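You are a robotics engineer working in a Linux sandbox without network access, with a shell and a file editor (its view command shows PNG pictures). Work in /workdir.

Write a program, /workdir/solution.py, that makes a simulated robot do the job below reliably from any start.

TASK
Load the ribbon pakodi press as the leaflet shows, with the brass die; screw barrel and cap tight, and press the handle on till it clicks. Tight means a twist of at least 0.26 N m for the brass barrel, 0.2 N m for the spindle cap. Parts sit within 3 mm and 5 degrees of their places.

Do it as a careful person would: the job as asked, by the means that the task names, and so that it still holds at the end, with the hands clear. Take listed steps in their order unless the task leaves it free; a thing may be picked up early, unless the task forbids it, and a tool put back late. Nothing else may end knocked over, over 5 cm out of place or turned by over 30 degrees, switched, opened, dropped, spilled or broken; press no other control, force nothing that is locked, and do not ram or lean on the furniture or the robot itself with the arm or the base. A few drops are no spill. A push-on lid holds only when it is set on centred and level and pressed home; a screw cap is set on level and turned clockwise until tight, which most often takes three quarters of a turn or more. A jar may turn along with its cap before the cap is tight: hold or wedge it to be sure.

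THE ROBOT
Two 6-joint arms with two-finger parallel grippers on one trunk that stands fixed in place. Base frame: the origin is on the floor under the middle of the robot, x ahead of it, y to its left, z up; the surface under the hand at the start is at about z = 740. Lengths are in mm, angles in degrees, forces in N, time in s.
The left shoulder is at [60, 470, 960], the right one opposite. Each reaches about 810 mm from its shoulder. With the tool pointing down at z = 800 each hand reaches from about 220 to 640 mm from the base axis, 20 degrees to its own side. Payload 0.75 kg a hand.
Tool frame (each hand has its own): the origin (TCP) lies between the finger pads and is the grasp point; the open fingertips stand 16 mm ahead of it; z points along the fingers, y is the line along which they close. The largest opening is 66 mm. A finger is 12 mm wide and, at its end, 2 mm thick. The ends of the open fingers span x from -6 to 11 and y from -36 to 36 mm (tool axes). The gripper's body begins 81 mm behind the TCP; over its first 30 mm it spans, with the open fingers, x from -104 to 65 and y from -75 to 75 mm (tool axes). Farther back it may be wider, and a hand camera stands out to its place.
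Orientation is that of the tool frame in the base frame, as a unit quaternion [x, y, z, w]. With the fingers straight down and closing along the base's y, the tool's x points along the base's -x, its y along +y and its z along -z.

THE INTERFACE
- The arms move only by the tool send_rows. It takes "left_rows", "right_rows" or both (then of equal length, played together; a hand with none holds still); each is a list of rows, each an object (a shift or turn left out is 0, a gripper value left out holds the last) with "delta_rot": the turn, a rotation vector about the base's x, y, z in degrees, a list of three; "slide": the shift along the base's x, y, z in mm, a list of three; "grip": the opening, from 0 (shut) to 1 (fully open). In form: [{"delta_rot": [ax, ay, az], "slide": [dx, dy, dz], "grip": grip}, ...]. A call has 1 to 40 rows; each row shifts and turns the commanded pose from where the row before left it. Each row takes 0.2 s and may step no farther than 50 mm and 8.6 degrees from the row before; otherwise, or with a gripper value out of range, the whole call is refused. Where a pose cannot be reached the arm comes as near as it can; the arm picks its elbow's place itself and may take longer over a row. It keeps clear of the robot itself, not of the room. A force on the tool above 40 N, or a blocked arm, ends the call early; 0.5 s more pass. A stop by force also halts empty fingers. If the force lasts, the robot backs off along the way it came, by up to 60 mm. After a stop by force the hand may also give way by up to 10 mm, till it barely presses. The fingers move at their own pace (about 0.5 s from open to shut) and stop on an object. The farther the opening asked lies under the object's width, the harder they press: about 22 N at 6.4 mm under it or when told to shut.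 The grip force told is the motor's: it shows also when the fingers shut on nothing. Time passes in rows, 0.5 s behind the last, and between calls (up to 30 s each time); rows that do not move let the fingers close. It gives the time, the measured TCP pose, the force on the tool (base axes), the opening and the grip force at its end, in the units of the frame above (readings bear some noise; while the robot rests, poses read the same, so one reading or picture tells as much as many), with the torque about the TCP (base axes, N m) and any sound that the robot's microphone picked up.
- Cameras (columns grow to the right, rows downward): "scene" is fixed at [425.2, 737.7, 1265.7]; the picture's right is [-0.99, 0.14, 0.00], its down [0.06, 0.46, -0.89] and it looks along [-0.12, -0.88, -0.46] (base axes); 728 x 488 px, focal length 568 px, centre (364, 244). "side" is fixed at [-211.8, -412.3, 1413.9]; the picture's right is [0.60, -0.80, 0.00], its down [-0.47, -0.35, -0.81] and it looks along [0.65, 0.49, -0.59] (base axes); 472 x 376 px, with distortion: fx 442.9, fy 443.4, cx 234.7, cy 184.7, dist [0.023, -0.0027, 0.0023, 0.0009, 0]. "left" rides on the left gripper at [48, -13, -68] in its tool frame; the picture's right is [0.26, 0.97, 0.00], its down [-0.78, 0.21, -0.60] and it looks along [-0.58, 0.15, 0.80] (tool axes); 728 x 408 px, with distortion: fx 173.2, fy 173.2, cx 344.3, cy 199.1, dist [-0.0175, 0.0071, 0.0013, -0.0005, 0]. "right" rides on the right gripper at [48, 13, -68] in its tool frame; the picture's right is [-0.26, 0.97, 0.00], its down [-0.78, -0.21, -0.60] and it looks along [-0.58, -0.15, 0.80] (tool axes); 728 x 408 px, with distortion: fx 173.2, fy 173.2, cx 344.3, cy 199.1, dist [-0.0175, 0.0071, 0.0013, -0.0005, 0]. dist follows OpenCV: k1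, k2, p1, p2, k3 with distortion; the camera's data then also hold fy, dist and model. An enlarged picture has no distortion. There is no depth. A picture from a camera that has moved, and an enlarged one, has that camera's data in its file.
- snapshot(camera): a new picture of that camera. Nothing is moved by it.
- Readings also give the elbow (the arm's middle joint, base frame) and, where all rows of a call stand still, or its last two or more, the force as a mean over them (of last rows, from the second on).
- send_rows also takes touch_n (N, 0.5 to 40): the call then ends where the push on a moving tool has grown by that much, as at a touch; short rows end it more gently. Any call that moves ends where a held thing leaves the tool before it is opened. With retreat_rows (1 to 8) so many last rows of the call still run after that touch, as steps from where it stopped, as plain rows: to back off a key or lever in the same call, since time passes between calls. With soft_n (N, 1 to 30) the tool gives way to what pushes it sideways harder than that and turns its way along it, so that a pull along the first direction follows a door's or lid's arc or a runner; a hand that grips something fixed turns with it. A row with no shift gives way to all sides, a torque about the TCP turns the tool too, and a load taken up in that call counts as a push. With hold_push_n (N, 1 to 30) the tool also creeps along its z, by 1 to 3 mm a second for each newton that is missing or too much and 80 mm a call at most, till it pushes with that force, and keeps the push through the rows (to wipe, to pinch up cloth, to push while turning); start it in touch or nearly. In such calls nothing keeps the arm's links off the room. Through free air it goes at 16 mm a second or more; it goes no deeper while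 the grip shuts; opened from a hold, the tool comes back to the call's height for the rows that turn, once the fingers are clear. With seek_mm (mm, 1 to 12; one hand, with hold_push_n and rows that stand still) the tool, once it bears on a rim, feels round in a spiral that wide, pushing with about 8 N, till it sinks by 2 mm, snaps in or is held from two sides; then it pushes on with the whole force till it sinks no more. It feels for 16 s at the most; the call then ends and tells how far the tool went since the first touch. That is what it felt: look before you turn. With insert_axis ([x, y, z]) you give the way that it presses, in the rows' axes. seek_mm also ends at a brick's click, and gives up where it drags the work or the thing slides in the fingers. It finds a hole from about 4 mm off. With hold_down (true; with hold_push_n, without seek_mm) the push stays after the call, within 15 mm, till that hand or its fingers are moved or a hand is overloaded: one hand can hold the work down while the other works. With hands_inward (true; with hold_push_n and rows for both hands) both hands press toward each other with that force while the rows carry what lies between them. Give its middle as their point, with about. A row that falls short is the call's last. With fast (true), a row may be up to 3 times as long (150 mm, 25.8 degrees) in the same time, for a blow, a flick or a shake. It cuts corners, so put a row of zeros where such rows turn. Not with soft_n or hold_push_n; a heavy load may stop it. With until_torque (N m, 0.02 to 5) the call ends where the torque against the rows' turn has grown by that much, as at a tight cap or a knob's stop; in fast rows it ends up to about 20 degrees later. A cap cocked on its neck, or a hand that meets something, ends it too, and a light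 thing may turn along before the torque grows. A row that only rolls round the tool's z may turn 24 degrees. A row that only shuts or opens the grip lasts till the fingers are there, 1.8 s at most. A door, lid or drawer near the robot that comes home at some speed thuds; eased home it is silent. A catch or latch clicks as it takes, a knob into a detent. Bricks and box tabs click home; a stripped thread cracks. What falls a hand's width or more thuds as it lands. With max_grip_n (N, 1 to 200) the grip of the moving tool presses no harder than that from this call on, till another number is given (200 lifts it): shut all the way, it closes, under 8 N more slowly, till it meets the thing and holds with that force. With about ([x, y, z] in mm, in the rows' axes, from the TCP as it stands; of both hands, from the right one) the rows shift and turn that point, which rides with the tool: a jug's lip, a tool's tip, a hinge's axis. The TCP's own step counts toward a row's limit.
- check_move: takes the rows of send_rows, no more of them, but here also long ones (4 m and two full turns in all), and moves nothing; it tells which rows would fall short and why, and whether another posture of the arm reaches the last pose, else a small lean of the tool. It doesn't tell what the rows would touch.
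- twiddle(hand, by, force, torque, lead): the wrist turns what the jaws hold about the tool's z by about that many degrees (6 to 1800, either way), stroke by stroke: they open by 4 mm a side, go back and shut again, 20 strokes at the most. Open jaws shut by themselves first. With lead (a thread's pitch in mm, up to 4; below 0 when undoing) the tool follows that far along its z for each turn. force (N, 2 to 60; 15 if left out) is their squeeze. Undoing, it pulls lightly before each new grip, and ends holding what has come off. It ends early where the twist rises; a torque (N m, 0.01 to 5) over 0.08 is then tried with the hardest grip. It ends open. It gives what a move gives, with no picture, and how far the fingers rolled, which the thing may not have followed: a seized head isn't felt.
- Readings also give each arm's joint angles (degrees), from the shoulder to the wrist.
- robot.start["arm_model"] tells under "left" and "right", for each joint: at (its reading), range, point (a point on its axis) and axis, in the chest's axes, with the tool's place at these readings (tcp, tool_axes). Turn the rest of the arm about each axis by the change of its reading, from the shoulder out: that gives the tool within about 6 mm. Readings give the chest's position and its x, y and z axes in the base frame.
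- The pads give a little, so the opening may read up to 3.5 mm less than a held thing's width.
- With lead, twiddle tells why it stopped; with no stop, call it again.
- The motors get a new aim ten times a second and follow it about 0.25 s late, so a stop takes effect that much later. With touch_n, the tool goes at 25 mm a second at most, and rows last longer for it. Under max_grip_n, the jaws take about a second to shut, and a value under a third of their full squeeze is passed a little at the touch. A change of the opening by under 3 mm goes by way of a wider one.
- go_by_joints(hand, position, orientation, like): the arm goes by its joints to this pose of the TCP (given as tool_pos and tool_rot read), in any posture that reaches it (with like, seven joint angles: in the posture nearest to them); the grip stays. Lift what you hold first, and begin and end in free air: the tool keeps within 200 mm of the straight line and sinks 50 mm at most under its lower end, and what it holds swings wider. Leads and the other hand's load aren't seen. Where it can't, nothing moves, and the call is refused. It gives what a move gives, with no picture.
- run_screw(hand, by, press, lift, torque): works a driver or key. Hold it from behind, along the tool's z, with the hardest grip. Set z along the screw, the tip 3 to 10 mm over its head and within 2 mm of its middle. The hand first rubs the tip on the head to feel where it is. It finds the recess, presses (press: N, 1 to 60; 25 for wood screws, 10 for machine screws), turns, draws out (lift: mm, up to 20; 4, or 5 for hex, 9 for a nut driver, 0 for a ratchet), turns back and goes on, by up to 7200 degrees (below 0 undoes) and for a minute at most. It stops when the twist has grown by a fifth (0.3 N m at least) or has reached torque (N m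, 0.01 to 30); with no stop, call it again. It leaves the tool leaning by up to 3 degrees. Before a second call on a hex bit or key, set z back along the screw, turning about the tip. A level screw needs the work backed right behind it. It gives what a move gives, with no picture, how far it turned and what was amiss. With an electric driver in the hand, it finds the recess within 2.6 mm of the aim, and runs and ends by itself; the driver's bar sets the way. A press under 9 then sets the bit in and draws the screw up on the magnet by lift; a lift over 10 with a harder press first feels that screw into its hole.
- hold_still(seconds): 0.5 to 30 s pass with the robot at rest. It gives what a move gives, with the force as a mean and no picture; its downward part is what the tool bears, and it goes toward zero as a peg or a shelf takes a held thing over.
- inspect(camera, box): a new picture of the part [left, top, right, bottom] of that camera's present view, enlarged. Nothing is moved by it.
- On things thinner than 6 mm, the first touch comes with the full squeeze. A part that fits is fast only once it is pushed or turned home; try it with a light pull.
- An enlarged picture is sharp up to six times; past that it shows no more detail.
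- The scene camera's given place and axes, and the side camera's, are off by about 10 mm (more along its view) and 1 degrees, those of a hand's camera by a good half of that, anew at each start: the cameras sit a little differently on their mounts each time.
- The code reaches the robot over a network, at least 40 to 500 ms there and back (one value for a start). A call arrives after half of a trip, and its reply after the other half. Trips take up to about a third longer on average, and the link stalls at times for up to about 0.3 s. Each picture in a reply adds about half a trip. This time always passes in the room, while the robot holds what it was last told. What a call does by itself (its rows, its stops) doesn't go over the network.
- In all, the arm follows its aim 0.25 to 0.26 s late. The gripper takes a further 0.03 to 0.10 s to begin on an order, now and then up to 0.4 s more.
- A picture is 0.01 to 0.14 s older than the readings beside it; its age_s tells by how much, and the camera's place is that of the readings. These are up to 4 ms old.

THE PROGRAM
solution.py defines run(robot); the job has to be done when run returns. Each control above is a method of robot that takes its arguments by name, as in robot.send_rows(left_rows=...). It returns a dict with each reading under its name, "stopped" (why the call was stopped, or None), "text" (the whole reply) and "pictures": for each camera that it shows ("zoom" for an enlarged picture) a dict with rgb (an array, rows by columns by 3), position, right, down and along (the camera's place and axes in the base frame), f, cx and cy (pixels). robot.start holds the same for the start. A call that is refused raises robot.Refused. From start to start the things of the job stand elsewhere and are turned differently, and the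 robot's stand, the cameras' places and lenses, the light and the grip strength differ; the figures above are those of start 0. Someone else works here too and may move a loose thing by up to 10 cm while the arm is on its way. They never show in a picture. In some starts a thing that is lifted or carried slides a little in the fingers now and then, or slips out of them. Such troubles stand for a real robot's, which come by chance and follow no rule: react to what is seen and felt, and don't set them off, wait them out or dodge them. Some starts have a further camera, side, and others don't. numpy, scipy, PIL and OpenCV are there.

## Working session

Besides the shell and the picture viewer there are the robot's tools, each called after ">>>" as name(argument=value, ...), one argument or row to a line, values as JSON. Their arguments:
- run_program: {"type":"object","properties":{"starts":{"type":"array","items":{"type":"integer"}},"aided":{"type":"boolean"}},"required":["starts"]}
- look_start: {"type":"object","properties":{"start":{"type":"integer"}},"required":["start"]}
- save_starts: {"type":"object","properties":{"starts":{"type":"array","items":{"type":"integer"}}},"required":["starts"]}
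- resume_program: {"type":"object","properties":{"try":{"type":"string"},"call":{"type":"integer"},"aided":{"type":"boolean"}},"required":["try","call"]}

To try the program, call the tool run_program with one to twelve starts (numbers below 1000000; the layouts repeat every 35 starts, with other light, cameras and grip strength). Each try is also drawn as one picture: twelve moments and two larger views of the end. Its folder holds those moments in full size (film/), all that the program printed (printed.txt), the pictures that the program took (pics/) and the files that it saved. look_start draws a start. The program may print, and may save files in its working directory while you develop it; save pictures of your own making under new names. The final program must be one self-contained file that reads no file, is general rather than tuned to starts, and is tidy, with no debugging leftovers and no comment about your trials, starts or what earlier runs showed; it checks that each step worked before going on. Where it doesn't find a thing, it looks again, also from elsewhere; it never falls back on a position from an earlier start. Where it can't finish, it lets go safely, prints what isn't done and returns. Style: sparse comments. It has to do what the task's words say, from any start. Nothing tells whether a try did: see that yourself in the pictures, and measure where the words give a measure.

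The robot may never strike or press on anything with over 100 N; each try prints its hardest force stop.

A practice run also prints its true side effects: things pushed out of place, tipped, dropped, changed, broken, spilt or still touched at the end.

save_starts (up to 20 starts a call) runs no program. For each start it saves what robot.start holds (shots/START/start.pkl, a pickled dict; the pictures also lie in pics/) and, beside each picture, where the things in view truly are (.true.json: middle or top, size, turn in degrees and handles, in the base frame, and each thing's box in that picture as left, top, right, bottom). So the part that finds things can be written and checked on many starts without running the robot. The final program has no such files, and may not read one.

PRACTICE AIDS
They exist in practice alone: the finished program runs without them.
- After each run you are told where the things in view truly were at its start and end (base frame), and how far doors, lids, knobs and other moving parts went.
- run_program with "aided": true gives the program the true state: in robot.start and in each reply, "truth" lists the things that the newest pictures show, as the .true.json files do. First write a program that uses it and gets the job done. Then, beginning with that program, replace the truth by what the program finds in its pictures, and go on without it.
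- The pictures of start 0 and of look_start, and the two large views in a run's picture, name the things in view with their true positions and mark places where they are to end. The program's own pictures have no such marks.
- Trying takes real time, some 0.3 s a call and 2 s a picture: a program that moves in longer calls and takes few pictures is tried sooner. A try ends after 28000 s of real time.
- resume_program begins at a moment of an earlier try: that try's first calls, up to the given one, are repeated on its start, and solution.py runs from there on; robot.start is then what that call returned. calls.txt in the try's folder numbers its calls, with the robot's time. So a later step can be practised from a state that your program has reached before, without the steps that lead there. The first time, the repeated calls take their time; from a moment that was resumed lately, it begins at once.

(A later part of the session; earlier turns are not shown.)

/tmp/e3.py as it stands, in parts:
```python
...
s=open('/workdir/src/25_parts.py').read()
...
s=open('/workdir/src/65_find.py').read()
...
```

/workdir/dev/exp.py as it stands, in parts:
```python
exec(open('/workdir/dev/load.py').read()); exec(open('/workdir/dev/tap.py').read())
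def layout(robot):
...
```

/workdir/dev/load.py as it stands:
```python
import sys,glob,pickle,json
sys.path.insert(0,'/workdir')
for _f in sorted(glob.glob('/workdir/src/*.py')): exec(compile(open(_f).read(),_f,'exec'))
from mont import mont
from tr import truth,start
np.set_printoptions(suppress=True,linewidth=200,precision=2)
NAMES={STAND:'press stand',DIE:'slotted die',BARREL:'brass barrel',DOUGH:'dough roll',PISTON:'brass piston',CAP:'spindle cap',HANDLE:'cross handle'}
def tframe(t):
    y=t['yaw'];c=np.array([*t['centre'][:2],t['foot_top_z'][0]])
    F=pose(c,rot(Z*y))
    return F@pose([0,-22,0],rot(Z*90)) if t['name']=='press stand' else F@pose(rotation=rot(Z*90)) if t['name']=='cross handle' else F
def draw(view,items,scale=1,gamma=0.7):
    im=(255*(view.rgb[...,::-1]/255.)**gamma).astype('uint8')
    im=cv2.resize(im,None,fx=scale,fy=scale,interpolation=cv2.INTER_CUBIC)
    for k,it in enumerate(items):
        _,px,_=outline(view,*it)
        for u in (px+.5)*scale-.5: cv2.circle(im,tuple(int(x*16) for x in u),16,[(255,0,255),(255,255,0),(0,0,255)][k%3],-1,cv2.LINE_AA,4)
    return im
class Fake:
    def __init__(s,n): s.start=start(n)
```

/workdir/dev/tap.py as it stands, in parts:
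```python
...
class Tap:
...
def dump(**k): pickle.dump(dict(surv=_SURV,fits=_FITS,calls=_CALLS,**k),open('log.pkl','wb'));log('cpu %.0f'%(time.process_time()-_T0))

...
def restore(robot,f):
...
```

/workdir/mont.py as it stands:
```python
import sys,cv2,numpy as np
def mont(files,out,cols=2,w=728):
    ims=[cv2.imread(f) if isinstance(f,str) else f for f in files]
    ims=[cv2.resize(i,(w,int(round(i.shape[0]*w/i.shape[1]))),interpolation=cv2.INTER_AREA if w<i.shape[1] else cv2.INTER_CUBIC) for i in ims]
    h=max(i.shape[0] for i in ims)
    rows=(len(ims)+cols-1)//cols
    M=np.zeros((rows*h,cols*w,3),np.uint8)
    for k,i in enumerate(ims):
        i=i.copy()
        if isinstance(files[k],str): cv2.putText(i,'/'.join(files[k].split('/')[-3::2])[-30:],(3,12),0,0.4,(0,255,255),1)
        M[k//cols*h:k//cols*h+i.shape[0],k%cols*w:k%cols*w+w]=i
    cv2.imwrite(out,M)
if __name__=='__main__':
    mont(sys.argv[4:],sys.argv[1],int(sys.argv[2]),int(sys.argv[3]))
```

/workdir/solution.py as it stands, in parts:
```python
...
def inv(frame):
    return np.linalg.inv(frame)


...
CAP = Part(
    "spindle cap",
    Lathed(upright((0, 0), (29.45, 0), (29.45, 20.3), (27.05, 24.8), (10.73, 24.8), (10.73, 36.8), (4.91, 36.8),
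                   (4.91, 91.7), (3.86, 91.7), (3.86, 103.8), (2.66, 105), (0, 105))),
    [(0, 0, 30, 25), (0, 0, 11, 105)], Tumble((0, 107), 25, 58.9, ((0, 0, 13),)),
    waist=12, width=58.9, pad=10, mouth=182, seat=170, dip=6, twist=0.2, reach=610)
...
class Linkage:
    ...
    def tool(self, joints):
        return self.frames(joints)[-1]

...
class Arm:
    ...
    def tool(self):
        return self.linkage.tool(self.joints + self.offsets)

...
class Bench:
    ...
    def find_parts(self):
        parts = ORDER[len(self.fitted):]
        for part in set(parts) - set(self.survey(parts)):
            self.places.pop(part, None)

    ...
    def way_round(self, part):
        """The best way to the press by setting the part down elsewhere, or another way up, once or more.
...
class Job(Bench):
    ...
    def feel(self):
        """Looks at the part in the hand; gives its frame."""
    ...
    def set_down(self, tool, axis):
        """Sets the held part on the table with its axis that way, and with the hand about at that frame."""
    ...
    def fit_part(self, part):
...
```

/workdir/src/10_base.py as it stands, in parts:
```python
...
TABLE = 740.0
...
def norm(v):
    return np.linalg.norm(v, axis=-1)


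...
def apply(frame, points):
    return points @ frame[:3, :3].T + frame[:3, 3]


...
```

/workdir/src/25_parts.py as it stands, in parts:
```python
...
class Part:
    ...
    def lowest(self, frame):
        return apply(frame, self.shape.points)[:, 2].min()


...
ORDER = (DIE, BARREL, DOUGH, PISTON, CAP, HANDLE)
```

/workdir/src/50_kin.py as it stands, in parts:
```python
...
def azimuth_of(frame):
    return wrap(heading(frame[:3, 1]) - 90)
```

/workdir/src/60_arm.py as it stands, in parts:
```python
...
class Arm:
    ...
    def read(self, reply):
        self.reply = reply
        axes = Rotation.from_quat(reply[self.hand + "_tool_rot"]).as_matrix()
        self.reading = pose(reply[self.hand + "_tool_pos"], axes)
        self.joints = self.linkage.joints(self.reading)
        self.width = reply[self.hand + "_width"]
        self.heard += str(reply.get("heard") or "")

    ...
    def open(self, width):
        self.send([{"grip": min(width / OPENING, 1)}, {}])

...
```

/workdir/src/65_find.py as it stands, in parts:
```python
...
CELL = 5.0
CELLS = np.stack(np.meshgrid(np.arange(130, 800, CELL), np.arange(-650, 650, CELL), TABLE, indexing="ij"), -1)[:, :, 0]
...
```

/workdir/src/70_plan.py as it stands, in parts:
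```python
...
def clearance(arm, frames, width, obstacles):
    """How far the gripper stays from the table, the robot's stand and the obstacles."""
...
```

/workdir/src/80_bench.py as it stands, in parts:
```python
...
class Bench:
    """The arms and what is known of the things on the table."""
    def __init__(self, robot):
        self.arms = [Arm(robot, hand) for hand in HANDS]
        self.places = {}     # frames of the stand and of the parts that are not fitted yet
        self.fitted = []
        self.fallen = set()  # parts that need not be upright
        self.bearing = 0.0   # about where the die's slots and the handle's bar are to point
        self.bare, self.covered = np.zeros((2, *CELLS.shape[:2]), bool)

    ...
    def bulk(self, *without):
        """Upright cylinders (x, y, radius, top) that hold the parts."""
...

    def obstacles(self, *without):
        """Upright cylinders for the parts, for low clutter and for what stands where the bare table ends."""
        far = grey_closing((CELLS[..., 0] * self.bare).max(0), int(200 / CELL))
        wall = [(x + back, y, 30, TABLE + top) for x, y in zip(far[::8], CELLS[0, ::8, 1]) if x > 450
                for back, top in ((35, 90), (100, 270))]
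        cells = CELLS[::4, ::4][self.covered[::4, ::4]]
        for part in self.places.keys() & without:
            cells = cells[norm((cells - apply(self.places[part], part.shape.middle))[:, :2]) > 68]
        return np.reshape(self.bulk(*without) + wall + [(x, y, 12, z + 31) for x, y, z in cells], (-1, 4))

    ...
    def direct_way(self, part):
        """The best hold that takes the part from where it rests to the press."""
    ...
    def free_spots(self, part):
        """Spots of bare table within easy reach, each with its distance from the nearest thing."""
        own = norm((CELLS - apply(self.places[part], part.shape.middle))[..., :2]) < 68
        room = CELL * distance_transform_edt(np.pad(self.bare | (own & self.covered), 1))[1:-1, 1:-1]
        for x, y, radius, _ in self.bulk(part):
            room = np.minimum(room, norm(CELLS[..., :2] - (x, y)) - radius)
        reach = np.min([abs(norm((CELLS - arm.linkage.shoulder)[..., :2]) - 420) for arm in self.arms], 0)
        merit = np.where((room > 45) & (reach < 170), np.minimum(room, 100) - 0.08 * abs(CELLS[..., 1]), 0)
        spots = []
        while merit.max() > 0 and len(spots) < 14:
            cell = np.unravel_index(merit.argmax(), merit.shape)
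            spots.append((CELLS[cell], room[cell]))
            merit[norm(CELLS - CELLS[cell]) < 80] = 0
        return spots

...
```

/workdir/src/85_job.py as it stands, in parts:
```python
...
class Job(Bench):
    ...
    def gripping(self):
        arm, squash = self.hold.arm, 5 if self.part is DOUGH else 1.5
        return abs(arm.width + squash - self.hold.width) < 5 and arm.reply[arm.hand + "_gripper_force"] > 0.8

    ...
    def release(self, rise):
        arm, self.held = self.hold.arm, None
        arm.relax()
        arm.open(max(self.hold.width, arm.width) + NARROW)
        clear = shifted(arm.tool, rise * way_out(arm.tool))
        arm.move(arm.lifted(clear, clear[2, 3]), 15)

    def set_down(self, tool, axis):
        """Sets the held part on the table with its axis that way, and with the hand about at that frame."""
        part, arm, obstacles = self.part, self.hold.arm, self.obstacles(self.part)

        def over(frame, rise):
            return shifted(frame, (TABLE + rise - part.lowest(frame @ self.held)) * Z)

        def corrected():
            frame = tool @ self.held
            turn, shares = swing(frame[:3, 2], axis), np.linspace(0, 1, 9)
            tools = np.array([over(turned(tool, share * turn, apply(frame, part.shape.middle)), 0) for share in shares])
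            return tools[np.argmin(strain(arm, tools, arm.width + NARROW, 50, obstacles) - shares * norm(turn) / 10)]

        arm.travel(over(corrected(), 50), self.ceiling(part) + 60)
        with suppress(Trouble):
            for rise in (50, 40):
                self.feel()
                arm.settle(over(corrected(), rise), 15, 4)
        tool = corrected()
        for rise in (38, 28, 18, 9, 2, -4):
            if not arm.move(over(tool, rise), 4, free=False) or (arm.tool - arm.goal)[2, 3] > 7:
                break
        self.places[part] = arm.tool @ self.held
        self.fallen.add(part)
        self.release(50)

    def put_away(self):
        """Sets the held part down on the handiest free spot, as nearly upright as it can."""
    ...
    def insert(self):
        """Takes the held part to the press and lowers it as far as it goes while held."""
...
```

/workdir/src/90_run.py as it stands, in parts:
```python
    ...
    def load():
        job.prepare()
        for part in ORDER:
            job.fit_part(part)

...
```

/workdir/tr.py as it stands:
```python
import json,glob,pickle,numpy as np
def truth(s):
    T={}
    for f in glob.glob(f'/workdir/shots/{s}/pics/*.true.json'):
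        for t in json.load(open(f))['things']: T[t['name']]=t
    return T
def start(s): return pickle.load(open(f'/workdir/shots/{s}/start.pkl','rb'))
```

```bash
cd /workdir && cat dev/ed.py && cp -r src dev/src_v050 && cat > /tmp/e.py <<'EOF'
import sys;sys.path.insert(0,'/workdir/dev')
def sub(p,a,b):
    p='/workdir/src/'+p;s=open(p).read();assert s.count(a)==1,(p,a,s.count(a));open(p,'w').write(s.replace(a,b))
sub('80_bench.py','''    def obstacles(self, *without):
        """Upright cylinders for the parts, for low clutter and for what stands where the bare table ends."""
        far = grey_closing((CELLS[..., 0] * self.bare).max(0), int(200 / CELL))
        wall = [(x + back, y, 30, TABLE + top) for x, y in zip(far[::8], CELLS[0, ::8, 1]) if x > 450
                for back, top in ((35, 90), (100, 270))]
''','''    def borders(self):
        """Upright cylinders for what may stand where the bare table ends, at the back and at either side."""
        xs, ys, _ = np.moveaxis(CELLS, -1, 0)
        far = grey_closing((xs * self.bare).max(0), int(200 / CELL))
        cylinders = [(x + back, y, 30, TABLE + top) for x, y in zip(far[::8], ys[0, ::8]) if x > 450
                     for back, top in ((35, 90), (100, 270))]
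        for side in (1, -1):
            wide = grey_closing((side * ys * self.bare).max(1), int(200 / CELL))
            cylinders += [(x, side * (y + 70), 30, TABLE + 80) for x, y in zip(xs[::8, 0], wide[::8]) if y > 250]
        return cylinders

    def obstacles(self, *without):
        """Upright cylinders for the parts, the borders and low clutter."""
''')
sub('80_bench.py','''        return np.reshape(self.bulk(*without) + wall + [(x, y, 12, z + 31) for x, y, z in cells], (-1, 4))''',
'''        return np.reshape(self.bulk(*without) + self.borders() + [(x, y, 12, z + 31) for x, y, z in cells], (-1, 4))''')
sub('80_bench.py','''        self.bearing = 0.0 ''','''        self.blocked = []    # spots where a part could not be lowered to the table
        self.bearing = 0.0 ''')
sub('80_bench.py','''        spots = []
        while merit''','''        for spot in self.blocked:
            merit[norm((CELLS - spot)[..., :2]) < 90] = 0
        spots = []
        while merit''')
sub('85_job.py','''        self.places[part] = arm.tool @ self.held
        self.fallen.add(part)
        self.release(50)
''','''        frame = arm.tool @ self.held
        if part.lowest(frame) > TABLE + 12 and self.gripping() and len(self.blocked) < 3:
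            self.blocked.append(apply(frame, part.shape.middle))
            return self.put_away()
        self.places[part] = frame
        self.fallen.add(part)
        self.release(50)
''')
sub('85_job.py','''        """Sets the held part on the table with its axis that way, and with the hand about at that frame."""''',
'''        """Sets the held part on the table with its axis that way, and with the hand about at that frame.
        If the hand is stopped short of the table, the part is put elsewhere."""''')
EOF
python3 /tmp/e.py && cat > /tmp/t.py <<'EOF'
import os;os.chdir('/tmp')
exec(open('/workdir/dev/load.py').read()); exec(open('/workdir/dev/tap.py').read())
done=set();new=Bench.borders
for d in sorted(glob.glob('/workdir/runs/*'),reverse=True):
    fs=sorted(glob.glob(d+'/state_*.pkl'),key=lambda f:int(f.split('_')[-1][:-4]))
    if not fs: continue
    n=int(d.split('start')[1])%35
    if n in done: continue
    try:
        job=restore(None,fs[0]);job.blocked=[];job.bearing
        if job.fitted: continue
    except Exception as e: continue
    done.add(n);out=[]
    side=np.array([c for c in new(job) if c[3]==TABLE+80])
    near=side[side[:,0]<600]
    for p in ORDER:
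        if p not in job.places or abs(job.places[p][1,3])<200: continue
        Bench.borders=lambda s:[c for c in new(s) if c[3]!=TABLE+80];a=job.direct_way(p)
        Bench.borders=new;b=job.direct_way(p)
        if b.cost-a.cost>0.02: out.append('%s y%.0f room %.0f: %s -> %s'%(p.name[-6:],job.places[p][1,3],clearance(a.arm,a.tool,66,side),'l%.0f a%.0f %.2f'%(a.lean,azimuth_of(a.tool),a.cost),'l%.0f a%.0f %.2f'%(b.lean,azimuth_of(b.tool),b.cost)))
    r,l=near[near[:,1]<0,1],near[near[:,1]>0,1]
    print(n,'R',r.min(),r.max(),'L',l.min(),l.max(),*out,sep=' ')
EOF
python3 /tmp/t.py | sort -n
```

```text
def sub(f,*pairs):
    f='/workdir/'+f;s=open(f).read()
    for a,b in zip(pairs[::2],pairs[1::2]):
        assert s.count(a)==1,(f,a,s.count(a));s=s.replace(a,b)
    open(f,'w').write(s)
1 R -495.0 -490.0 L 715.0 715.0
2 R -540.0 -535.0 L 575.0 715.0
3 R -490.0 -485.0 L 715.0 715.0
4 R -590.0 -590.0 L 715.0 715.0
5 R -495.0 -490.0 L 715.0 715.0
10 R -495.0 -490.0 L 715.0 715.0
11 R -605.0 -590.0 L 715.0 715.0
12 R -510.0 -510.0 L 595.0 715.0
14 R -500.0 -325.0 L 585.0 715.0
16 R -595.0 -590.0 L 715.0 715.0
18 R -545.0 -540.0 L 715.0 715.0
20 R -490.0 -490.0 L 715.0 715.0
22 R -395.0 -390.0 L 635.0 715.0
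24 R -395.0 -390.0 L 715.0 715.0
28 R -400.0 -395.0 L 715.0 715.0
```

```bash
cd /workdir && sed -i 's/job.blocked=\[\];job.bearing$/job.blocked=[];job.__dict__.setdefault("bearing",0.)/' /tmp/t.py && python3 /tmp/t.py | sort -n | tr '\n' '|'; sed 's/RUN/051_start325/; s/CK/515/; s/CALL/606/; s/COUNT/2/; s/;_N\[0\]=606/;job.blocked=[];_N[0]=606/' dev/sol_res.py > solution.py; cat solution.py; grep -n "## fit_part" runs/051_start325/log.txt
```

```text
0 R -540.0 -535.0 L 715.0 715.0|1 R -495.0 -490.0 L 715.0 715.0|2 R -540.0 -535.0 L 575.0 715.0|3 R -490.0 -485.0 L 715.0 715.0|4 R -590.0 -590.0 L 715.0 715.0|5 R -495.0 -490.0 L 715.0 715.0|6 R -535.0 -535.0 L 610.0 715.0|7 R -590.0 -585.0 L 715.0 715.0|8 R -495.0 -495.0 L 715.0 715.0|9 R -440.0 -440.0 L 715.0 715.0|10 R -495.0 -490.0 L 715.0 715.0|11 R -605.0 -590.0 L 715.0 715.0|12 R -510.0 -510.0 L 595.0 715.0|13 R -450.0 -440.0 L 715.0 715.0|14 R -500.0 -325.0 L 585.0 715.0|16 R -595.0 -590.0 L 715.0 715.0|17 R -490.0 -485.0 L 615.0 715.0|18 R -545.0 -540.0 L 715.0 715.0|19 R -390.0 -380.0 L 715.0 715.0|20 R -490.0 -490.0 L 715.0 715.0|22 R -395.0 -390.0 L 635.0 715.0|24 R -395.0 -390.0 L 715.0 715.0|26 R -600.0 -590.0 L 715.0 715.0|27 R -395.0 -395.0 L 715.0 715.0|28 R -400.0 -395.0 L 715.0 715.0|30 R -590.0 -580.0 L 715.0 715.0|31 R -495.0 -495.0 L 600.0 715.0 piston y-365 room -1: l35 a90 0.13 -> l30 a-55 0.17|34 R -495.0 -495.0 L 570.0 715.0|exec(open('/workdir/dev/load.py').read()); exec(open('/workdir/dev/tap.py').read())
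def run(robot):
    job=restore(Tap(robot),'/workdir/runs/051_start325/state_515.pkl');job.blocked=[];_N[0]=606
    for a in job.arms: a.read(robot.start);a.lead=np.zeros(6);a.goal=a.tool;a.command=a.aim(a.joints)
    try:
        part=job.part=ORDER[len(job.fitted)];job.entered=False;job.recover()
        for p in ORDER[len(job.fitted):][:2]: job.fit_part(p)
    except Trouble as e: print(e)
    finally: dump()
135:149 ## fit_part [brass die] -> None 
430:443 ## fit_part [barrel] -> None 
473:482 ## fit_part [dough roll] -> None 
510:515 ## fit_part [piston] -> None 
721:693 ## fit_part [spindle cap] -> None 
756:722 ## fit_part [handle] -> None 
```

>>> resume_program(
  try="050_start325",
  call=606,
  aided=true,
)

```text
start 325: the program ran to its end; ended at 1269 s after 489 calls; force stops 0; side effects: none; picture: runs/053_start325/film.png
truly, at the start (base frame, mm): press stand middle [444.0, -91.0, 791.0], turned 4.0 degrees; slotted die middle [329.0, 293.0, 768.0], turned -95.0 degrees; dough roll middle [364.0, 424.0, 773.0], turned 82.0 degrees; brass piston middle [296.0, -30.0, 753.0], turned 149.0 degrees; brass barrel middle [366.0, 61.0, 785.0], turned -31.0 degrees; spindle cap middle [447.0, -312.0, 792.0], turned -123.0 degrees; cross handle middle [295.0, -290.0, 753.0], turned -41.0 degrees; sev die middle [322.0, 207.0, 768.0], turned -95.0 degrees; die rest middle [325.0, 250.0, 753.0], turned -95.0 degrees; steel saucer middle [470.0, 310.0, 746.0], turned -90.0 degrees
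truly, at the end (base frame, mm): press stand middle [445.0, -91.0, 791.0], turned 4.0 degrees; slotted die middle [445.0, -114.0, 830.0], turned -1.0 degrees; dough roll middle [446.0, -113.0, 865.0], turned 112.0 degrees; brass piston middle [446.0, -113.0, 911.0], turned 122.0 degrees; brass barrel middle [446.0, -113.0, 877.0], turned 34.0 degrees; spindle cap middle [446.0, -113.0, 962.0], turned 161.0 degrees; cross handle middle [446.0, -113.0, 1013.0], turned -173.0 degrees; steel saucer middle [470.0, 310.0, 746.0], turned -90.0 degrees; die rest middle [325.0, 250.0, 753.0], turned -95.0 degrees; sev die middle [322.0, 207.0, 768.0], turned -95.0 degrees; leaflet middle [739.0, 2.0, 873.0], turned -88.0 degrees
```

```bash
cd /workdir && cp dev/final_v050.py solution.py; grep "##" runs/053_start325/log.txt | grep -v -E "stroke|follow_press" | cut -c1-220
```

```text
640 ## survey [[stand] 2.00] -> [stand] {'stand': '447 -114 740', 'andle': '294 -292 740', 'e cap': '447 -314 740'}
812 ## survey [[spindle cap handle]] -> [handle spindle cap] {'stand': '447 -114 740', 'andle': '294 -292 740', 'e cap': '486 -236 775 t107'}
812 ## recover [] -> None 
812 ## direct_way [spindle cap] -> <left lean 0 side 0 cam -0.0 az -180 w 58 cost inf> 
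812 ## way_round [spindle cap] -> [<right lean 47 side 0 cam -0.7 az 89 w 58 cost 0.64> (485.0 -275.3 752.4 t25 y90)] 
827 ## pick [<right lean 47 side 0 cam -0.7 az 89 w 58 cost 0.64>] -> None 
842 ## TRUE spindle cap [485.0, -267.0, 792.0] [740.0, 845.0]
843 ## set_down [(485.0 -278.4 770.4 t145 y-90) (0.0 0.4 0.9)] -> None 
873 ## survey [[spindle cap handle]] -> [handle spindle cap] {'stand': '447 -114 740', 'andle': '297 -289 740', 'e cap': '488 -265 740'}
873 ## direct_way [spindle cap] -> <right lean 40 side 0 cam -0.6 az 80 w 58 cost 0.16> 
887 ## pick [<right lean 40 side 0 cam -0.6 az 80 w 58 cost 0.16>] -> None 
917 ## insert [] -> None 
1064 ## screw [] -> None 
1064 ## fit_part [spindle cap] -> None 
1064 ## direct_way [handle] -> <right lean 25 side 0 cam -0.4 az 135 w 24 cost 0.05> 
1076 ## pick [<right lean 25 side 0 cam -0.4 az 135 w 24 cost 0.05>] -> None 
1089 ## insert [] -> None 
1095 ## press_on [] -> None 
1095 ## fit_part [handle] -> None 
```

```bash
cd /workdir && cat > dev/sol_blk.py <<'EOF'
exec(open('/workdir/dev/load.py').read()); exec(open('/workdir/dev/tap.py').read())
def run(robot):
    job=restore(Tap(robot),'/workdir/runs/053_start325/state_812.pkl');_N[0]=774
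    for a in job.arms: a.read(robot.start);a.lead=np.zeros(6);a.goal=a.tool;a.command=a.reading
    try:
        part=job.part=CAP;job.entered=False;arm=job.arms[1]
        job.hold,_=job.way_round(CAP);job.held=inv(job.hold.tool)@job.places[CAP];job.feel()
        # stand in for the moves that the replay has already made, ending in its force stop
        def stopped(*a,**k):
            del arm.move,arm.travel,arm.settle
            return False
        arm.travel=arm.settle=lambda *a,**k:None;arm.move=stopped
        job.set_down(arm.tool,(arm.tool@job.held)[:3,2]);print('blocked',job.blocked)
        job.find_parts()
        for p in ORDER[4:]: job.fit_part(p)
    except Trouble as e: print(e)
    finally: dump()
EOF
ls runs/053_start325/state_*; cp dev/sol_blk.py solution.py
```

```text
runs/053_start325/state_1064.pkl
runs/053_start325/state_812.pkl
```

>>> resume_program(
  try="050_start325",
  call=774,
  aided=true,
)

```text
start 325: the program ran to its end; ended at 1467 s after 558 calls; force stops 1, the hardest at 40 N; side effects: none; picture: runs/054_start325/film.png
truly, at the start (base frame, mm): press stand middle [444.0, -91.0, 791.0], turned 4.0 degrees; slotted die middle [329.0, 293.0, 768.0], turned -95.0 degrees; dough roll middle [364.0, 424.0, 773.0], turned 82.0 degrees; brass piston middle [296.0, -30.0, 753.0], turned 149.0 degrees; brass barrel middle [366.0, 61.0, 785.0], turned -31.0 degrees; spindle cap middle [447.0, -312.0, 792.0], turned -123.0 degrees; cross handle middle [295.0, -290.0, 753.0], turned -41.0 degrees; sev die middle [322.0, 207.0, 768.0], turned -95.0 degrees; die rest middle [325.0, 250.0, 753.0], turned -95.0 degrees; steel saucer middle [470.0, 310.0, 746.0], turned -90.0 degrees
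truly, at the end (base frame, mm): press stand middle [445.0, -90.0, 791.0], turned 4.0 degrees; brass piston middle [446.0, -112.0, 911.0], turned 123.0 degrees; brass barrel middle [446.0, -112.0, 877.0], turned 34.0 degrees; spindle cap middle [446.0, -112.0, 962.0], turned 2.0 degrees; cross handle middle [446.0, -112.0, 1013.0], turned -176.0 degrees; steel saucer middle [470.0, 310.0, 746.0], turned -90.0 degrees; die rest middle [325.0, 250.0, 753.0], turned -95.0 degrees; sev die middle [322.0, 207.0, 768.0], turned -95.0 degrees; leaflet middle [739.0, 2.0, 873.0], turned -88.0 degrees
blocked [array([ 435.44, -313.89,  829.35])]
Fitting the spindle cap: the left arm was stopped: stopped in row 7 (left hand): the held thing left the tool; the commanded pose is now the measured one.
```

```bash
cd /workdir && cp dev/final_v050.py solution.py; grep "##" runs/054_start325/log.txt | grep -v -E "stroke|follow_press" | cut -c1-200
```

```text
774 ## way_round [spindle cap] -> [<right lean 47 side 0 cam -0.7 az 89 w 58 cost 0.64> (485.0 -275.3 752.4 t25 y90)] 
792 ## TRUE spindle cap [333.0, 47.0, 759.0] [710.0, 808.0]
793 ## set_down [(365.0 65.0 752.0 t133 y29) (0.0 0.0 1.0)] -> None 
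793 ## put_away [] -> None 
793 ## set_down [(435.3 -334.7 817.5 t137 y-90) (0.0 0.4 0.9)] -> None 
891 ## survey [[spindle cap handle]] -> [handle spindle cap] {'stand': '447 -114 740', 'andle': '298 -289 740', 'e cap': '379 73 775 t107'}
891 ## direct_way [spindle cap] -> <left lean 0 side 0 cam -0.0 az 85 w 58 cost inf> 
891 ## way_round [spindle cap] -> [<left lean 47 side -0 cam -0.7 az 29 w 58 cost 0.76> (320.2 9.0 752.4 t25 y-120)] 
902 ## TROUBLE in pick the left arm was stopped: stopped in row 7 (left hand): the held thing left the tool; the commanded pose is now the measured one
937 ## survey [[stand] 2.00] -> [stand] {'stand': '447 -115 740', 'andle': '298 -289 740', 'e cap': '378 72 775 t108'}
1031 ## survey [[spindle cap handle]] -> [handle spindle cap] {'stand': '447 -115 740', 'andle': '294 -291 740', 'e cap': '375 68 774 t107'}
1031 ## recover [] -> None 
1031 ## direct_way [spindle cap] -> <left lean 0 side 0 cam -0.0 az 85 w 58 cost inf> 
1031 ## way_round [spindle cap] -> [<left lean 47 side -0 cam -0.7 az 27 w 58 cost 0.75> (320.2 9.0 752.4 t25 y-120)] 
1043 ## pick [<left lean 47 side -0 cam -0.7 az 27 w 58 cost 0.75>] -> None 
1057 ## TRUE spindle cap [321.0, 10.0, 792.0] [740.0, 845.0]
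1058 ## set_down [(321.7 11.6 770.4 t145 y60) (-0.2 -0.4 0.9)] -> None 
1093 ## survey [[spindle cap handle]] -> [handle spindle cap] {'stand': '447 -115 740', 'andle': '295 -291 740', 'e cap': '321 7 742'}
1093 ## direct_way [spindle cap] -> <right lean 40 side 0 cam -0.6 az 15 w 58 cost 0.16> 
1105 ## pick [<right lean 40 side 0 cam -0.6 az 15 w 58 cost 0.16>] -> None 
1128 ## insert [] -> None 
1291 ## screw [] -> None 
1291 ## fit_part [spindle cap] -> None 
1291 ## direct_way [handle] -> <right lean 25 side 0 cam -0.4 az 135 w 24 cost 0.05> 
1307 ## pick [<right lean 25 side 0 cam -0.4 az 135 w 24 cost 0.05>] -> None 
1326 ## insert [] -> None 
1332 ## press_on [] -> None 
1332 ## fit_part [handle] -> None 
```

```bash
cd /workdir && cat src/*.py > solution.py && cp solution.py dev/final_v055.py && python3 -m py_compile solution.py && awk 'length>120' solution.py | wc -l && wc -l solution.py && diff dev/final_v050.py solution.py
```

```text
0
1615 solution.py
949a950
>         self.blocked = []    # spots where a part could not be lowered to the table
977a979,989
>     def borders(self):
>         """Upright cylinders for what may stand where the bare table ends, at the back and at either side."""
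>         xs, ys, _ = np.moveaxis(CELLS, -1, 0)
>         far = grey_closing((xs * self.bare).max(0), int(200 / CELL))
>         cylinders = [(x + back, y, 30, TABLE + top) for x, y in zip(far[::8], ys[0, ::8]) if x > 450
>                      for back, top in ((35, 90), (100, 270))]
>         for side in (1, -1):
>             wide = grey_closing((side * ys * self.bare).max(1), int(200 / CELL))
>             cylinders += [(x, side * (y + 70), 30, TABLE + 80) for x, y in zip(xs[::8, 0], wide[::8]) if y > 250]
>         return cylinders
> 
979,982c991
<         """Upright cylinders for the parts, for low clutter and for what stands where the bare table ends."""
<         far = grey_closing((CELLS[..., 0] * self.bare).max(0), int(200 / CELL))
<         wall = [(x + back, y, 30, TABLE + top) for x, y in zip(far[::8], CELLS[0, ::8, 1]) if x > 450
<                 for back, top in ((35, 90), (100, 270))]
---
>         """Upright cylinders for the parts, the borders and low clutter."""
986c995
<         return np.reshape(self.bulk(*without) + wall + [(x, y, 12, z + 31) for x, y, z in cells], (-1, 4))
---
>         return np.reshape(self.bulk(*without) + self.borders() + [(x, y, 12, z + 31) for x, y, z in cells], (-1, 4))
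1141a1151,1152
>         for spot in self.blocked:
>             merit[norm((CELLS - spot)[..., :2]) < 90] = 0
1296c1307,1308
<         """Sets the held part on the table with its axis that way, and with the hand about at that frame."""
---
>         """Sets the held part on the table with its axis that way, and with the hand about at that frame.
>         If the hand is stopped short of the table, the part is put elsewhere."""
1317c1329,1333
<         self.places[part] = arm.tool @ self.held
---
>         frame = arm.tool @ self.held
>         if part.lowest(frame) > TABLE + 12 and self.gripping() and len(self.blocked) < 3:
>             self.blocked.append(apply(frame, part.shape.middle))
>             return self.put_away()
>         self.places[part] = frame
```

>>> run_program(
  starts=[360,361,362,363,364,365,366,367,368,369,370,371],
)

```text
start 360: the program ran to its end; ended at 1016 s after 781 calls; force stops 0; side effects: none; picture: runs/055_start360/film.png
truly, at the start (base frame, mm): press stand middle [444.0, -91.0, 791.0], turned 4.0 degrees; slotted die middle [329.0, 293.0, 768.0], turned -95.0 degrees; dough roll middle [364.0, 424.0, 773.0], turned 82.0 degrees; brass piston middle [296.0, -30.0, 753.0], turned 149.0 degrees; brass barrel middle [366.0, 61.0, 785.0], turned -31.0 degrees; spindle cap middle [447.0, -312.0, 792.0], turned -123.0 degrees; cross handle middle [295.0, -290.0, 753.0], turned -41.0 degrees; sev die middle [322.0, 207.0, 768.0], turned -95.0 degrees; die rest middle [325.0, 250.0, 753.0], turned -95.0 degrees; steel saucer middle [470.0, 310.0, 746.0], turned -90.0 degrees; leaflet middle [739.0, 2.0, 873.0], turned -88.0 degrees
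truly, at the end (base frame, mm): press stand middle [445.0, -90.0, 791.0], turned 3.0 degrees; slotted die middle [446.0, -113.0, 830.0], turned 3.0 degrees; dough roll middle [446.0, -112.0, 865.0], turned 108.0 degrees; brass piston middle [446.0, -113.0, 911.0], turned 23.0 degrees; brass barrel middle [446.0, -112.0, 877.0], turned -86.0 degrees; spindle cap middle [446.0, -112.0, 962.0], turned -94.0 degrees; cross handle middle [446.0, -112.0, 1013.0], turned -176.0 degrees; steel saucer middle [470.0, 310.0, 746.0], turned -90.0 degrees; die rest middle [325.0, 250.0, 753.0], turned -95.0 degrees; sev die middle [322.0, 207.0, 768.0], turned -95.0 degrees
Fitting the dough roll: the dough roll is not where it was.
The press is loaded.

start 361: the program ran to its end; ended at 902 s after 761 calls; force stops 0; side effects: none; picture: runs/055_start361/film.png
truly, at the start (base frame, mm): press stand middle [428.0, -103.0, 791.0], turned -153.0 degrees; slotted die middle [339.0, 213.0, 768.0], turned -70.0 degrees; dough roll middle [622.0, 279.0, 773.0], turned 94.0 degrees; brass piston middle [344.0, -451.0, 753.0], turned -92.0 degrees; brass barrel middle [568.0, 82.0, 785.0], turned 32.0 degrees; spindle cap middle [309.0, -330.0, 792.0], turned 2.0 degrees; cross handle middle [474.0, -334.0, 753.0], turned 158.0 degrees; sev die middle [368.0, 132.0, 768.0], turned -70.0 degrees; die rest middle [353.0, 172.0, 753.0], turned -70.0 degrees; steel saucer middle [520.0, 210.0, 746.0], turned -90.0 degrees
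truly, at the end (base frame, mm): press stand middle [426.0, -100.0, 791.0], turned -158.0 degrees; slotted die middle [417.0, -79.0, 830.0], turned -38.0 degrees; dough roll middle [418.0, -80.0, 865.0], turned 5.0 degrees; brass piston middle [418.0, -80.0, 911.0], turned -5.0 degrees; brass barrel middle [418.0, -80.0, 877.0], turned -35.0 degrees; spindle cap middle [418.0, -80.0, 962.0], turned -126.0 degrees; cross handle middle [418.0, -80.0, 1013.0], turned 142.0 degrees; steel saucer middle [520.0, 210.0, 746.0], turned -90.0 degrees; die rest middle [353.0, 172.0, 753.0], turned -70.0 degrees; sev die middle [368.0, 132.0, 768.0], turned -70.0 degrees; empty tin middle [660.0, 610.0, 763.0], turned -90.0 degrees
Fitting the piston: the piston is not where it was.
The press is loaded.

start 362: the program ran to its end; ended at 806 s after 671 calls; force stops 0; side effects: none; picture: runs/055_start362/film.png
truly, at the start (base frame, mm): press stand middle [500.0, -43.0, 791.0], turned -17.0 degrees; slotted die middle [367.0, 217.0, 768.0], turned -104.0 degrees; dough roll middle [493.0, 106.0, 773.0], turned 69.0 degrees; brass piston middle [632.0, -224.0, 753.0], turned 64.0 degrees; brass barrel middle [635.0, 402.0, 785.0], turned -80.0 degrees; spindle cap middle [488.0, -234.0, 792.0], turned -107.0 degrees; cross handle middle [372.0, -275.0, 753.0], turned 127.0 degrees; sev die middle [346.0, 134.0, 768.0], turned -104.0 degrees; die rest middle [356.0, 175.0, 753.0], turned -104.0 degrees; steel saucer middle [520.0, 310.0, 746.0], turned -90.0 degrees
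truly, at the end (base frame, mm): press stand middle [502.0, -41.0, 791.0], turned -21.0 degrees; slotted die middle [493.0, -62.0, 830.0], turned -21.0 degrees; dough roll middle [495.0, -59.0, 865.0], turned 112.0 degrees; brass piston middle [494.0, -62.0, 911.0], turned 13.0 degrees; brass barrel middle [494.0, -62.0, 877.0], turned -99.0 degrees; spindle cap middle [494.0, -62.0, 962.0], turned 154.0 degrees; cross handle middle [494.0, -62.0, 1013.0], turned 159.0 degrees; steel saucer middle [520.0, 310.0, 746.0], turned -90.0 degrees; die rest middle [356.0, 175.0, 753.0], turned -104.0 degrees; sev die middle [346.0, 134.0, 768.0], turned -104.0 degrees
The press is loaded.

start 363: the program ran to its end; ended at 1319 s after 996 calls; force stops 0; side effects: none; picture: runs/055_start363/film.png
truly, at the start (base frame, mm): press stand middle [427.0, 31.0, 791.0], turned -150.0 degrees; slotted die middle [342.0, 371.0, 768.0], turned -100.0 degrees; dough roll middle [566.0, 279.0, 773.0], turned -152.0 degrees; brass piston middle [534.0, -225.0, 753.0], turned -88.0 degrees; brass barrel middle [460.0, 241.0, 785.0], turned 30.0 degrees; spindle cap middle [393.0, -292.0, 792.0], turned -117.0 degrees; cross handle middle [371.0, -179.0, 753.0], turned -142.0 degrees; sev die middle [328.0, 286.0, 768.0], turned -100.0 degrees; die rest middle [335.0, 328.0, 753.0], turned -100.0 degrees; steel saucer middle [470.0, 360.0, 746.0], turned -90.0 degrees
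truly, at the end (base frame, mm): press stand middle [428.0, 31.0, 791.0], turned -152.0 degrees; slotted die middle [419.0, 50.0, 830.0], turned 88.0 degrees; dough roll middle [417.0, 50.0, 865.0], turned 177.0 degrees; brass piston middle [419.0, 51.0, 911.0], turned -138.0 degrees; brass barrel middle [418.0, 51.0, 877.0], turned 29.0 degrees; spindle cap middle [418.0, 51.0, 962.0], turned 159.0 degrees; cross handle middle [418.0, 51.0, 1013.0], turned -92.0 degrees; sev die middle [328.0, 286.0, 768.0], turned -100.0 degrees; die rest middle [334.0, 329.0, 753.0], turned -100.0 degrees; steel saucer middle [473.0, 361.0, 746.0], turned -89.0 degrees
Fitting the barrel: the left arm was stopped: stopped in row 7 (left hand): the held thing left the tool; the commanded pose is now the measured one.
Fitting the barrel: the left arm was stopped: stopped in row 7 (left hand): the held thing left the tool; the commanded pose is now the measured one.
The press is loaded.

start 364: the program ran to its end; ended at 1122 s after 961 calls; force stops 0; side effects: none; picture: runs/055_start364/film.png
truly, at the start (base frame, mm): press stand middle [595.0, 1.0, 791.0], turned -82.0 degrees; slotted die middle [378.0, 252.0, 768.0], turned -83.0 degrees; dough roll middle [409.0, 340.0, 773.0], turned -57.0 degrees; brass piston middle [373.0, -16.0, 753.0], turned 161.0 degrees; brass barrel middle [514.0, 185.0, 785.0], turned 23.0 degrees; spindle cap middle [647.0, -212.0, 792.0], turned 175.0 degrees; cross handle middle [566.0, -334.0, 753.0], turned -126.0 degrees; sev die middle [388.0, 167.0, 768.0], turned -83.0 degrees; die rest middle [383.0, 209.0, 753.0], turned -83.0 degrees; steel saucer middle [570.0, 310.0, 746.0], turned -90.0 degrees
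truly, at the end (base frame, mm): press stand middle [594.0, 0.0, 791.0], turned -83.0 degrees; slotted die middle [573.0, -2.0, 830.0], turned -136.0 degrees; dough roll middle [572.0, -2.0, 865.0], turned -157.0 degrees; brass piston middle [572.0, -3.0, 911.0], turned 119.0 degrees; brass barrel middle [573.0, -3.0, 877.0], turned 45.0 degrees; spindle cap middle [573.0, -3.0, 962.0], turned -139.0 degrees; cross handle middle [573.0, -3.0, 1013.0], turned -146.0 degrees; die rest middle [383.0, 209.0, 753.0], turned -83.0 degrees; steel saucer middle [570.0, 310.0, 746.0], turned -90.0 degrees; sev die middle [388.0, 167.0, 768.0], turned -83.0 degrees
Fitting the piston: the piston has slipped out.
The press is loaded.

start 365: the program ran to its end; ended at 1292 s after 913 calls; force stops 0; side effects: none; picture: runs/055_start365/film.png
truly, at the start (base frame, mm): press stand middle [331.0, 58.0, 791.0], turned -78.0 degrees; slotted die middle [282.0, 312.0, 768.0], turned -91.0 degrees; dough roll middle [450.0, 259.0, 773.0], turned 56.0 degrees; brass piston middle [517.0, -94.0, 753.0], turned -88.0 degrees; brass barrel middle [373.0, 255.0, 785.0], turned 85.0 degrees; spindle cap middle [325.0, -171.0, 792.0], turned 14.0 degrees; cross handle middle [343.0, -298.0, 753.0], turned -57.0 degrees; sev die middle [280.0, 226.0, 768.0], turned -91.0 degrees; die rest middle [281.0, 269.0, 753.0], turned -91.0 degrees; leaflet middle [690.0, 40.0, 873.0], turned -99.0 degrees; steel saucer middle [420.0, 360.0, 746.0], turned -90.0 degrees
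truly, at the end (base frame, mm): press stand middle [332.0, 58.0, 791.0], turned -78.0 degrees; slotted die middle [311.0, 53.0, 830.0], turned 41.0 degrees; dough roll middle [309.0, 53.0, 865.0], turned -106.0 degrees; brass piston middle [310.0, 53.0, 911.0], turned -146.0 degrees; brass barrel middle [310.0, 53.0, 877.0], turned 47.0 degrees; spindle cap middle [310.0, 53.0, 962.0], turned 51.0 degrees; cross handle middle [310.0, 53.0, 1013.0], turned 41.0 degrees; steel saucer middle [420.0, 360.0, 746.0], turned -90.0 degrees; die rest middle [281.0, 269.0, 753.0], turned -91.0 degrees; sev die middle [280.0, 226.0, 768.0], turned -91.0 degrees
Fitting the piston: the piston is not where it was.
Fitting the handle: the right arm was stopped: stopped in row 7 (right hand): the held thing left the tool; the commanded pose is now the measured one.
The press is loaded.

start 366: the program ran to its end; ended at 928 s after 786 calls; force stops 0; side effects: none; picture: runs/055_start366/film.png
truly, at the start (base frame, mm): press stand middle [334.0, -140.0, 791.0], turned -122.0 degrees; slotted die middle [277.0, 234.0, 768.0], turned -92.0 degrees; dough roll middle [327.0, 325.0, 773.0], turned 30.0 degrees; brass piston middle [499.0, -414.0, 753.0], turned 16.0 degrees; brass barrel middle [365.0, 92.0, 785.0], turned -70.0 degrees; spindle cap middle [351.0, -317.0, 792.0], turned 99.0 degrees; cross handle middle [245.0, -368.0, 753.0], turned 21.0 degrees; sev die middle [273.0, 148.0, 768.0], turned -92.0 degrees; die rest middle [275.0, 191.0, 753.0], turned -92.0 degrees; steel saucer middle [420.0, 210.0, 746.0], turned -90.0 degrees; leaflet middle [678.0, -91.0, 873.0], turned -92.0 degrees
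truly, at the end (base frame, mm): press stand middle [331.0, -140.0, 791.0], turned -124.0 degrees; slotted die middle [314.0, -127.0, 830.0], turned -63.0 degrees; dough roll middle [313.0, -129.0, 865.0], turned -59.0 degrees; brass piston middle [312.0, -129.0, 911.0], turned -68.0 degrees; brass barrel middle [313.0, -128.0, 877.0], turned -157.0 degrees; spindle cap middle [313.0, -128.0, 962.0], turned -56.0 degrees; cross handle middle [313.0, -128.0, 1013.0], turned 116.0 degrees; steel saucer middle [420.0, 210.0, 746.0], turned -90.0 degrees; empty tin middle [560.0, 610.0, 763.0], turned -90.0 degrees; die rest middle [275.0, 191.0, 753.0], turned -92.0 degrees; sev die middle [273.0, 148.0, 768.0], turned -92.0 degrees
The press is loaded.

start 367: the program ran to its end; ended at 821 s after 623 calls; force stops 0; side effects: none; picture: runs/055_start367/film.png
truly, at the start (base frame, mm): press stand middle [351.0, -32.0, 791.0], turned 47.0 degrees; slotted die middle [356.0, 286.0, 768.0], turned -87.0 degrees; dough roll middle [636.0, 316.0, 773.0], turned -3.0 degrees; brass piston middle [515.0, -55.0, 753.0], turned 24.0 degrees; brass barrel middle [537.0, 33.0, 785.0], turned -22.0 degrees; spindle cap middle [448.0, -275.0, 792.0], turned 157.0 degrees; cross handle middle [374.0, -237.0, 753.0], turned -95.0 degrees; sev die middle [360.0, 200.0, 768.0], turned -87.0 degrees; die rest middle [358.0, 243.0, 753.0], turned -87.0 degrees; steel saucer middle [520.0, 310.0, 746.0], turned -90.0 degrees
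truly, at the end (base frame, mm): press stand middle [352.0, -29.0, 791.0], turned 47.0 degrees; slotted die middle [369.0, -44.0, 830.0], turned -74.0 degrees; dough roll middle [367.0, -45.0, 865.0], turned -45.0 degrees; brass piston middle [368.0, -45.0, 911.0], turned 50.0 degrees; brass barrel middle [368.0, -45.0, 877.0], turned 17.0 degrees; spindle cap middle [368.0, -45.0, 962.0], turned 43.0 degrees; cross handle middle [368.0, -45.0, 1013.0], turned 107.0 degrees; steel saucer middle [520.0, 310.0, 746.0], turned -90.0 degrees; die rest middle [358.0, 243.0, 753.0], turned -87.0 degrees; sev die middle [360.0, 200.0, 768.0], turned -87.0 degrees
The press is loaded.

start 368: the program ran to its end; ended at 1184 s after 1043 calls; force stops 0; side effects: none; picture: runs/055_start368/film.png
truly, at the start (base frame, mm): press stand middle [514.0, -74.0, 791.0], turned -88.0 degrees; slotted die middle [376.0, 257.0, 768.0], turned -93.0 degrees; dough roll middle [463.0, 106.0, 773.0], turned -103.0 degrees; brass piston middle [622.0, -268.0, 753.0], turned 55.0 degrees; brass barrel middle [572.0, 103.0, 785.0], turned 165.0 degrees; spindle cap middle [346.0, -66.0, 792.0], turned 177.0 degrees; cross handle middle [402.0, -250.0, 753.0], turned -92.0 degrees; sev die middle [372.0, 171.0, 768.0], turned -93.0 degrees; die rest middle [374.0, 214.0, 753.0], turned -93.0 degrees; steel saucer middle [520.0, 260.0, 746.0], turned -90.0 degrees
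truly, at the end (base frame, mm): press stand middle [515.0, -75.0, 791.0], turned -91.0 degrees; slotted die middle [493.0, -75.0, 830.0], turned -93.0 degrees; dough roll middle [494.0, -74.0, 865.0], turned -49.0 degrees; brass piston middle [492.0, -75.0, 911.0], turned 162.0 degrees; brass barrel middle [493.0, -75.0, 877.0], turned 165.0 degrees; spindle cap middle [493.0, -75.0, 962.0], turned -94.0 degrees; cross handle middle [493.0, -75.0, 1013.0], turned -91.0 degrees; die rest middle [374.0, 214.0, 753.0], turned -93.0 degrees; steel saucer middle [520.0, 260.0, 746.0], turned -90.0 degrees; sev die middle [372.0, 171.0, 768.0], turned -93.0 degrees
Fitting the brass die: the brass die is not seen in the hand.
Fitting the dough roll: the dough roll is not where it was.
The press is loaded.

start 369: the program ran to its end; ended at 861 s after 644 calls; force stops 0; side effects: none; picture: runs/055_start369/film.png
truly, at the start (base frame, mm): press stand middle [373.0, 29.0, 791.0], turned 82.0 degrees; slotted die middle [283.0, 390.0, 768.0], turned -105.0 degrees; dough roll middle [435.0, 529.0, 773.0], turned 138.0 degrees; brass piston middle [274.0, -224.0, 753.0], turned 87.0 degrees; brass barrel middle [219.0, 197.0, 785.0], turned -171.0 degrees; spindle cap middle [225.0, 74.0, 792.0], turned -132.0 degrees; cross handle middle [259.0, -130.0, 753.0], turned 166.0 degrees; leaflet middle [615.0, 21.0, 873.0], turned -99.0 degrees; steel saucer middle [420.0, 410.0, 746.0], turned -90.0 degrees; sev die middle [260.0, 307.0, 768.0], turned -105.0 degrees; die rest middle [272.0, 348.0, 753.0], turned -105.0 degrees
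truly, at the end (base frame, mm): press stand middle [375.0, 29.0, 791.0], turned 82.0 degrees; slotted die middle [397.0, 25.0, 830.0], turned 23.0 degrees; dough roll middle [396.0, 26.0, 865.0], turned -169.0 degrees; brass piston middle [397.0, 26.0, 911.0], turned 25.0 degrees; brass barrel middle [396.0, 25.0, 877.0], turned -121.0 degrees; spindle cap middle [396.0, 25.0, 962.0], turned -59.0 degrees; cross handle middle [396.0, 25.0, 1013.0], turned 21.0 degrees; steel saucer middle [420.0, 410.0, 746.0], turned -90.0 degrees; sev die middle [260.0, 307.0, 768.0], turned -105.0 degrees; die rest middle [272.0, 348.0, 753.0], turned -105.0 degrees
The press is loaded.

start 370: the program ran to its end; ended at 1417 s after 918 calls; force stops 0; side effects: none; picture: runs/055_start370/film.png
truly, at the start (base frame, mm): press stand middle [360.0, 8.0, 791.0], turned 53.0 degrees; slotted die middle [355.0, 297.0, 768.0], turned -89.0 degrees; dough roll middle [424.0, 383.0, 773.0], turned -115.0 degrees; brass piston middle [544.0, 138.0, 753.0], turned 93.0 degrees; brass barrel middle [582.0, -20.0, 785.0], turned 165.0 degrees; spindle cap middle [403.0, -166.0, 792.0], turned 95.0 degrees; cross handle middle [578.0, -304.0, 753.0], turned 46.0 degrees; sev die middle [356.0, 211.0, 768.0], turned -89.0 degrees; die rest middle [356.0, 254.0, 753.0], turned -89.0 degrees; steel saucer middle [520.0, 310.0, 746.0], turned -90.0 degrees
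truly, at the end (base frame, mm): press stand middle [360.0, 8.0, 791.0], turned 53.0 degrees; slotted die middle [378.0, -4.0, 830.0], turned -8.0 degrees; dough roll middle [377.0, -6.0, 865.0], turned -40.0 degrees; brass piston middle [377.0, -5.0, 911.0], turned -16.0 degrees; brass barrel middle [378.0, -5.0, 877.0], turned 91.0 degrees; spindle cap middle [378.0, -5.0, 962.0], turned 97.0 degrees; cross handle middle [378.0, -5.0, 1013.0], turned 168.0 degrees; die rest middle [356.0, 254.0, 753.0], turned -89.0 degrees; steel saucer middle [520.0, 310.0, 746.0], turned -90.0 degrees; sev die middle [356.0, 211.0, 768.0], turned -89.0 degrees
Fitting the handle: the handle has slipped out.
The press is loaded.

start 371: the program ran to its end; ended at 883 s after 785 calls; force stops 0; side effects: none; picture: runs/055_start371/film.png
truly, at the start (base frame, mm): press stand middle [477.0, -43.0, 791.0], turned -12.0 degrees; slotted die middle [296.0, 202.0, 768.0], turned -60.0 degrees; dough roll middle [479.0, 231.0, 773.0], turned -165.0 degrees; brass piston middle [279.0, -120.0, 753.0], turned 94.0 degrees; brass barrel middle [517.0, 150.0, 785.0], turned -39.0 degrees; spindle cap middle [349.0, -268.0, 792.0], turned 68.0 degrees; cross handle middle [449.0, -222.0, 753.0], turned 78.0 degrees; sev die middle [340.0, 128.0, 768.0], turned -60.0 degrees; die rest middle [318.0, 165.0, 753.0], turned -60.0 degrees; steel saucer middle [470.0, 310.0, 746.0], turned -90.0 degrees
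truly, at the end (base frame, mm): press stand middle [477.0, -44.0, 791.0], turned -13.0 degrees; slotted die middle [472.0, -64.0, 830.0], turned -14.0 degrees; dough roll middle [473.0, -66.0, 865.0], turned 124.0 degrees; brass piston middle [473.0, -66.0, 911.0], turned 46.0 degrees; brass barrel middle [472.0, -66.0, 877.0], turned -131.0 degrees; spindle cap middle [472.0, -66.0, 962.0], turned 60.0 degrees; cross handle middle [472.0, -66.0, 1013.0], turned -13.0 degrees; steel saucer middle [470.0, 310.0, 746.0], turned -90.0 degrees; die rest middle [318.0, 165.0, 753.0], turned -60.0 degrees; sev die middle [340.0, 128.0, 768.0], turned -60.0 degrees
Fitting the dough roll: the dough roll is not where it was.
The press is loaded.
```

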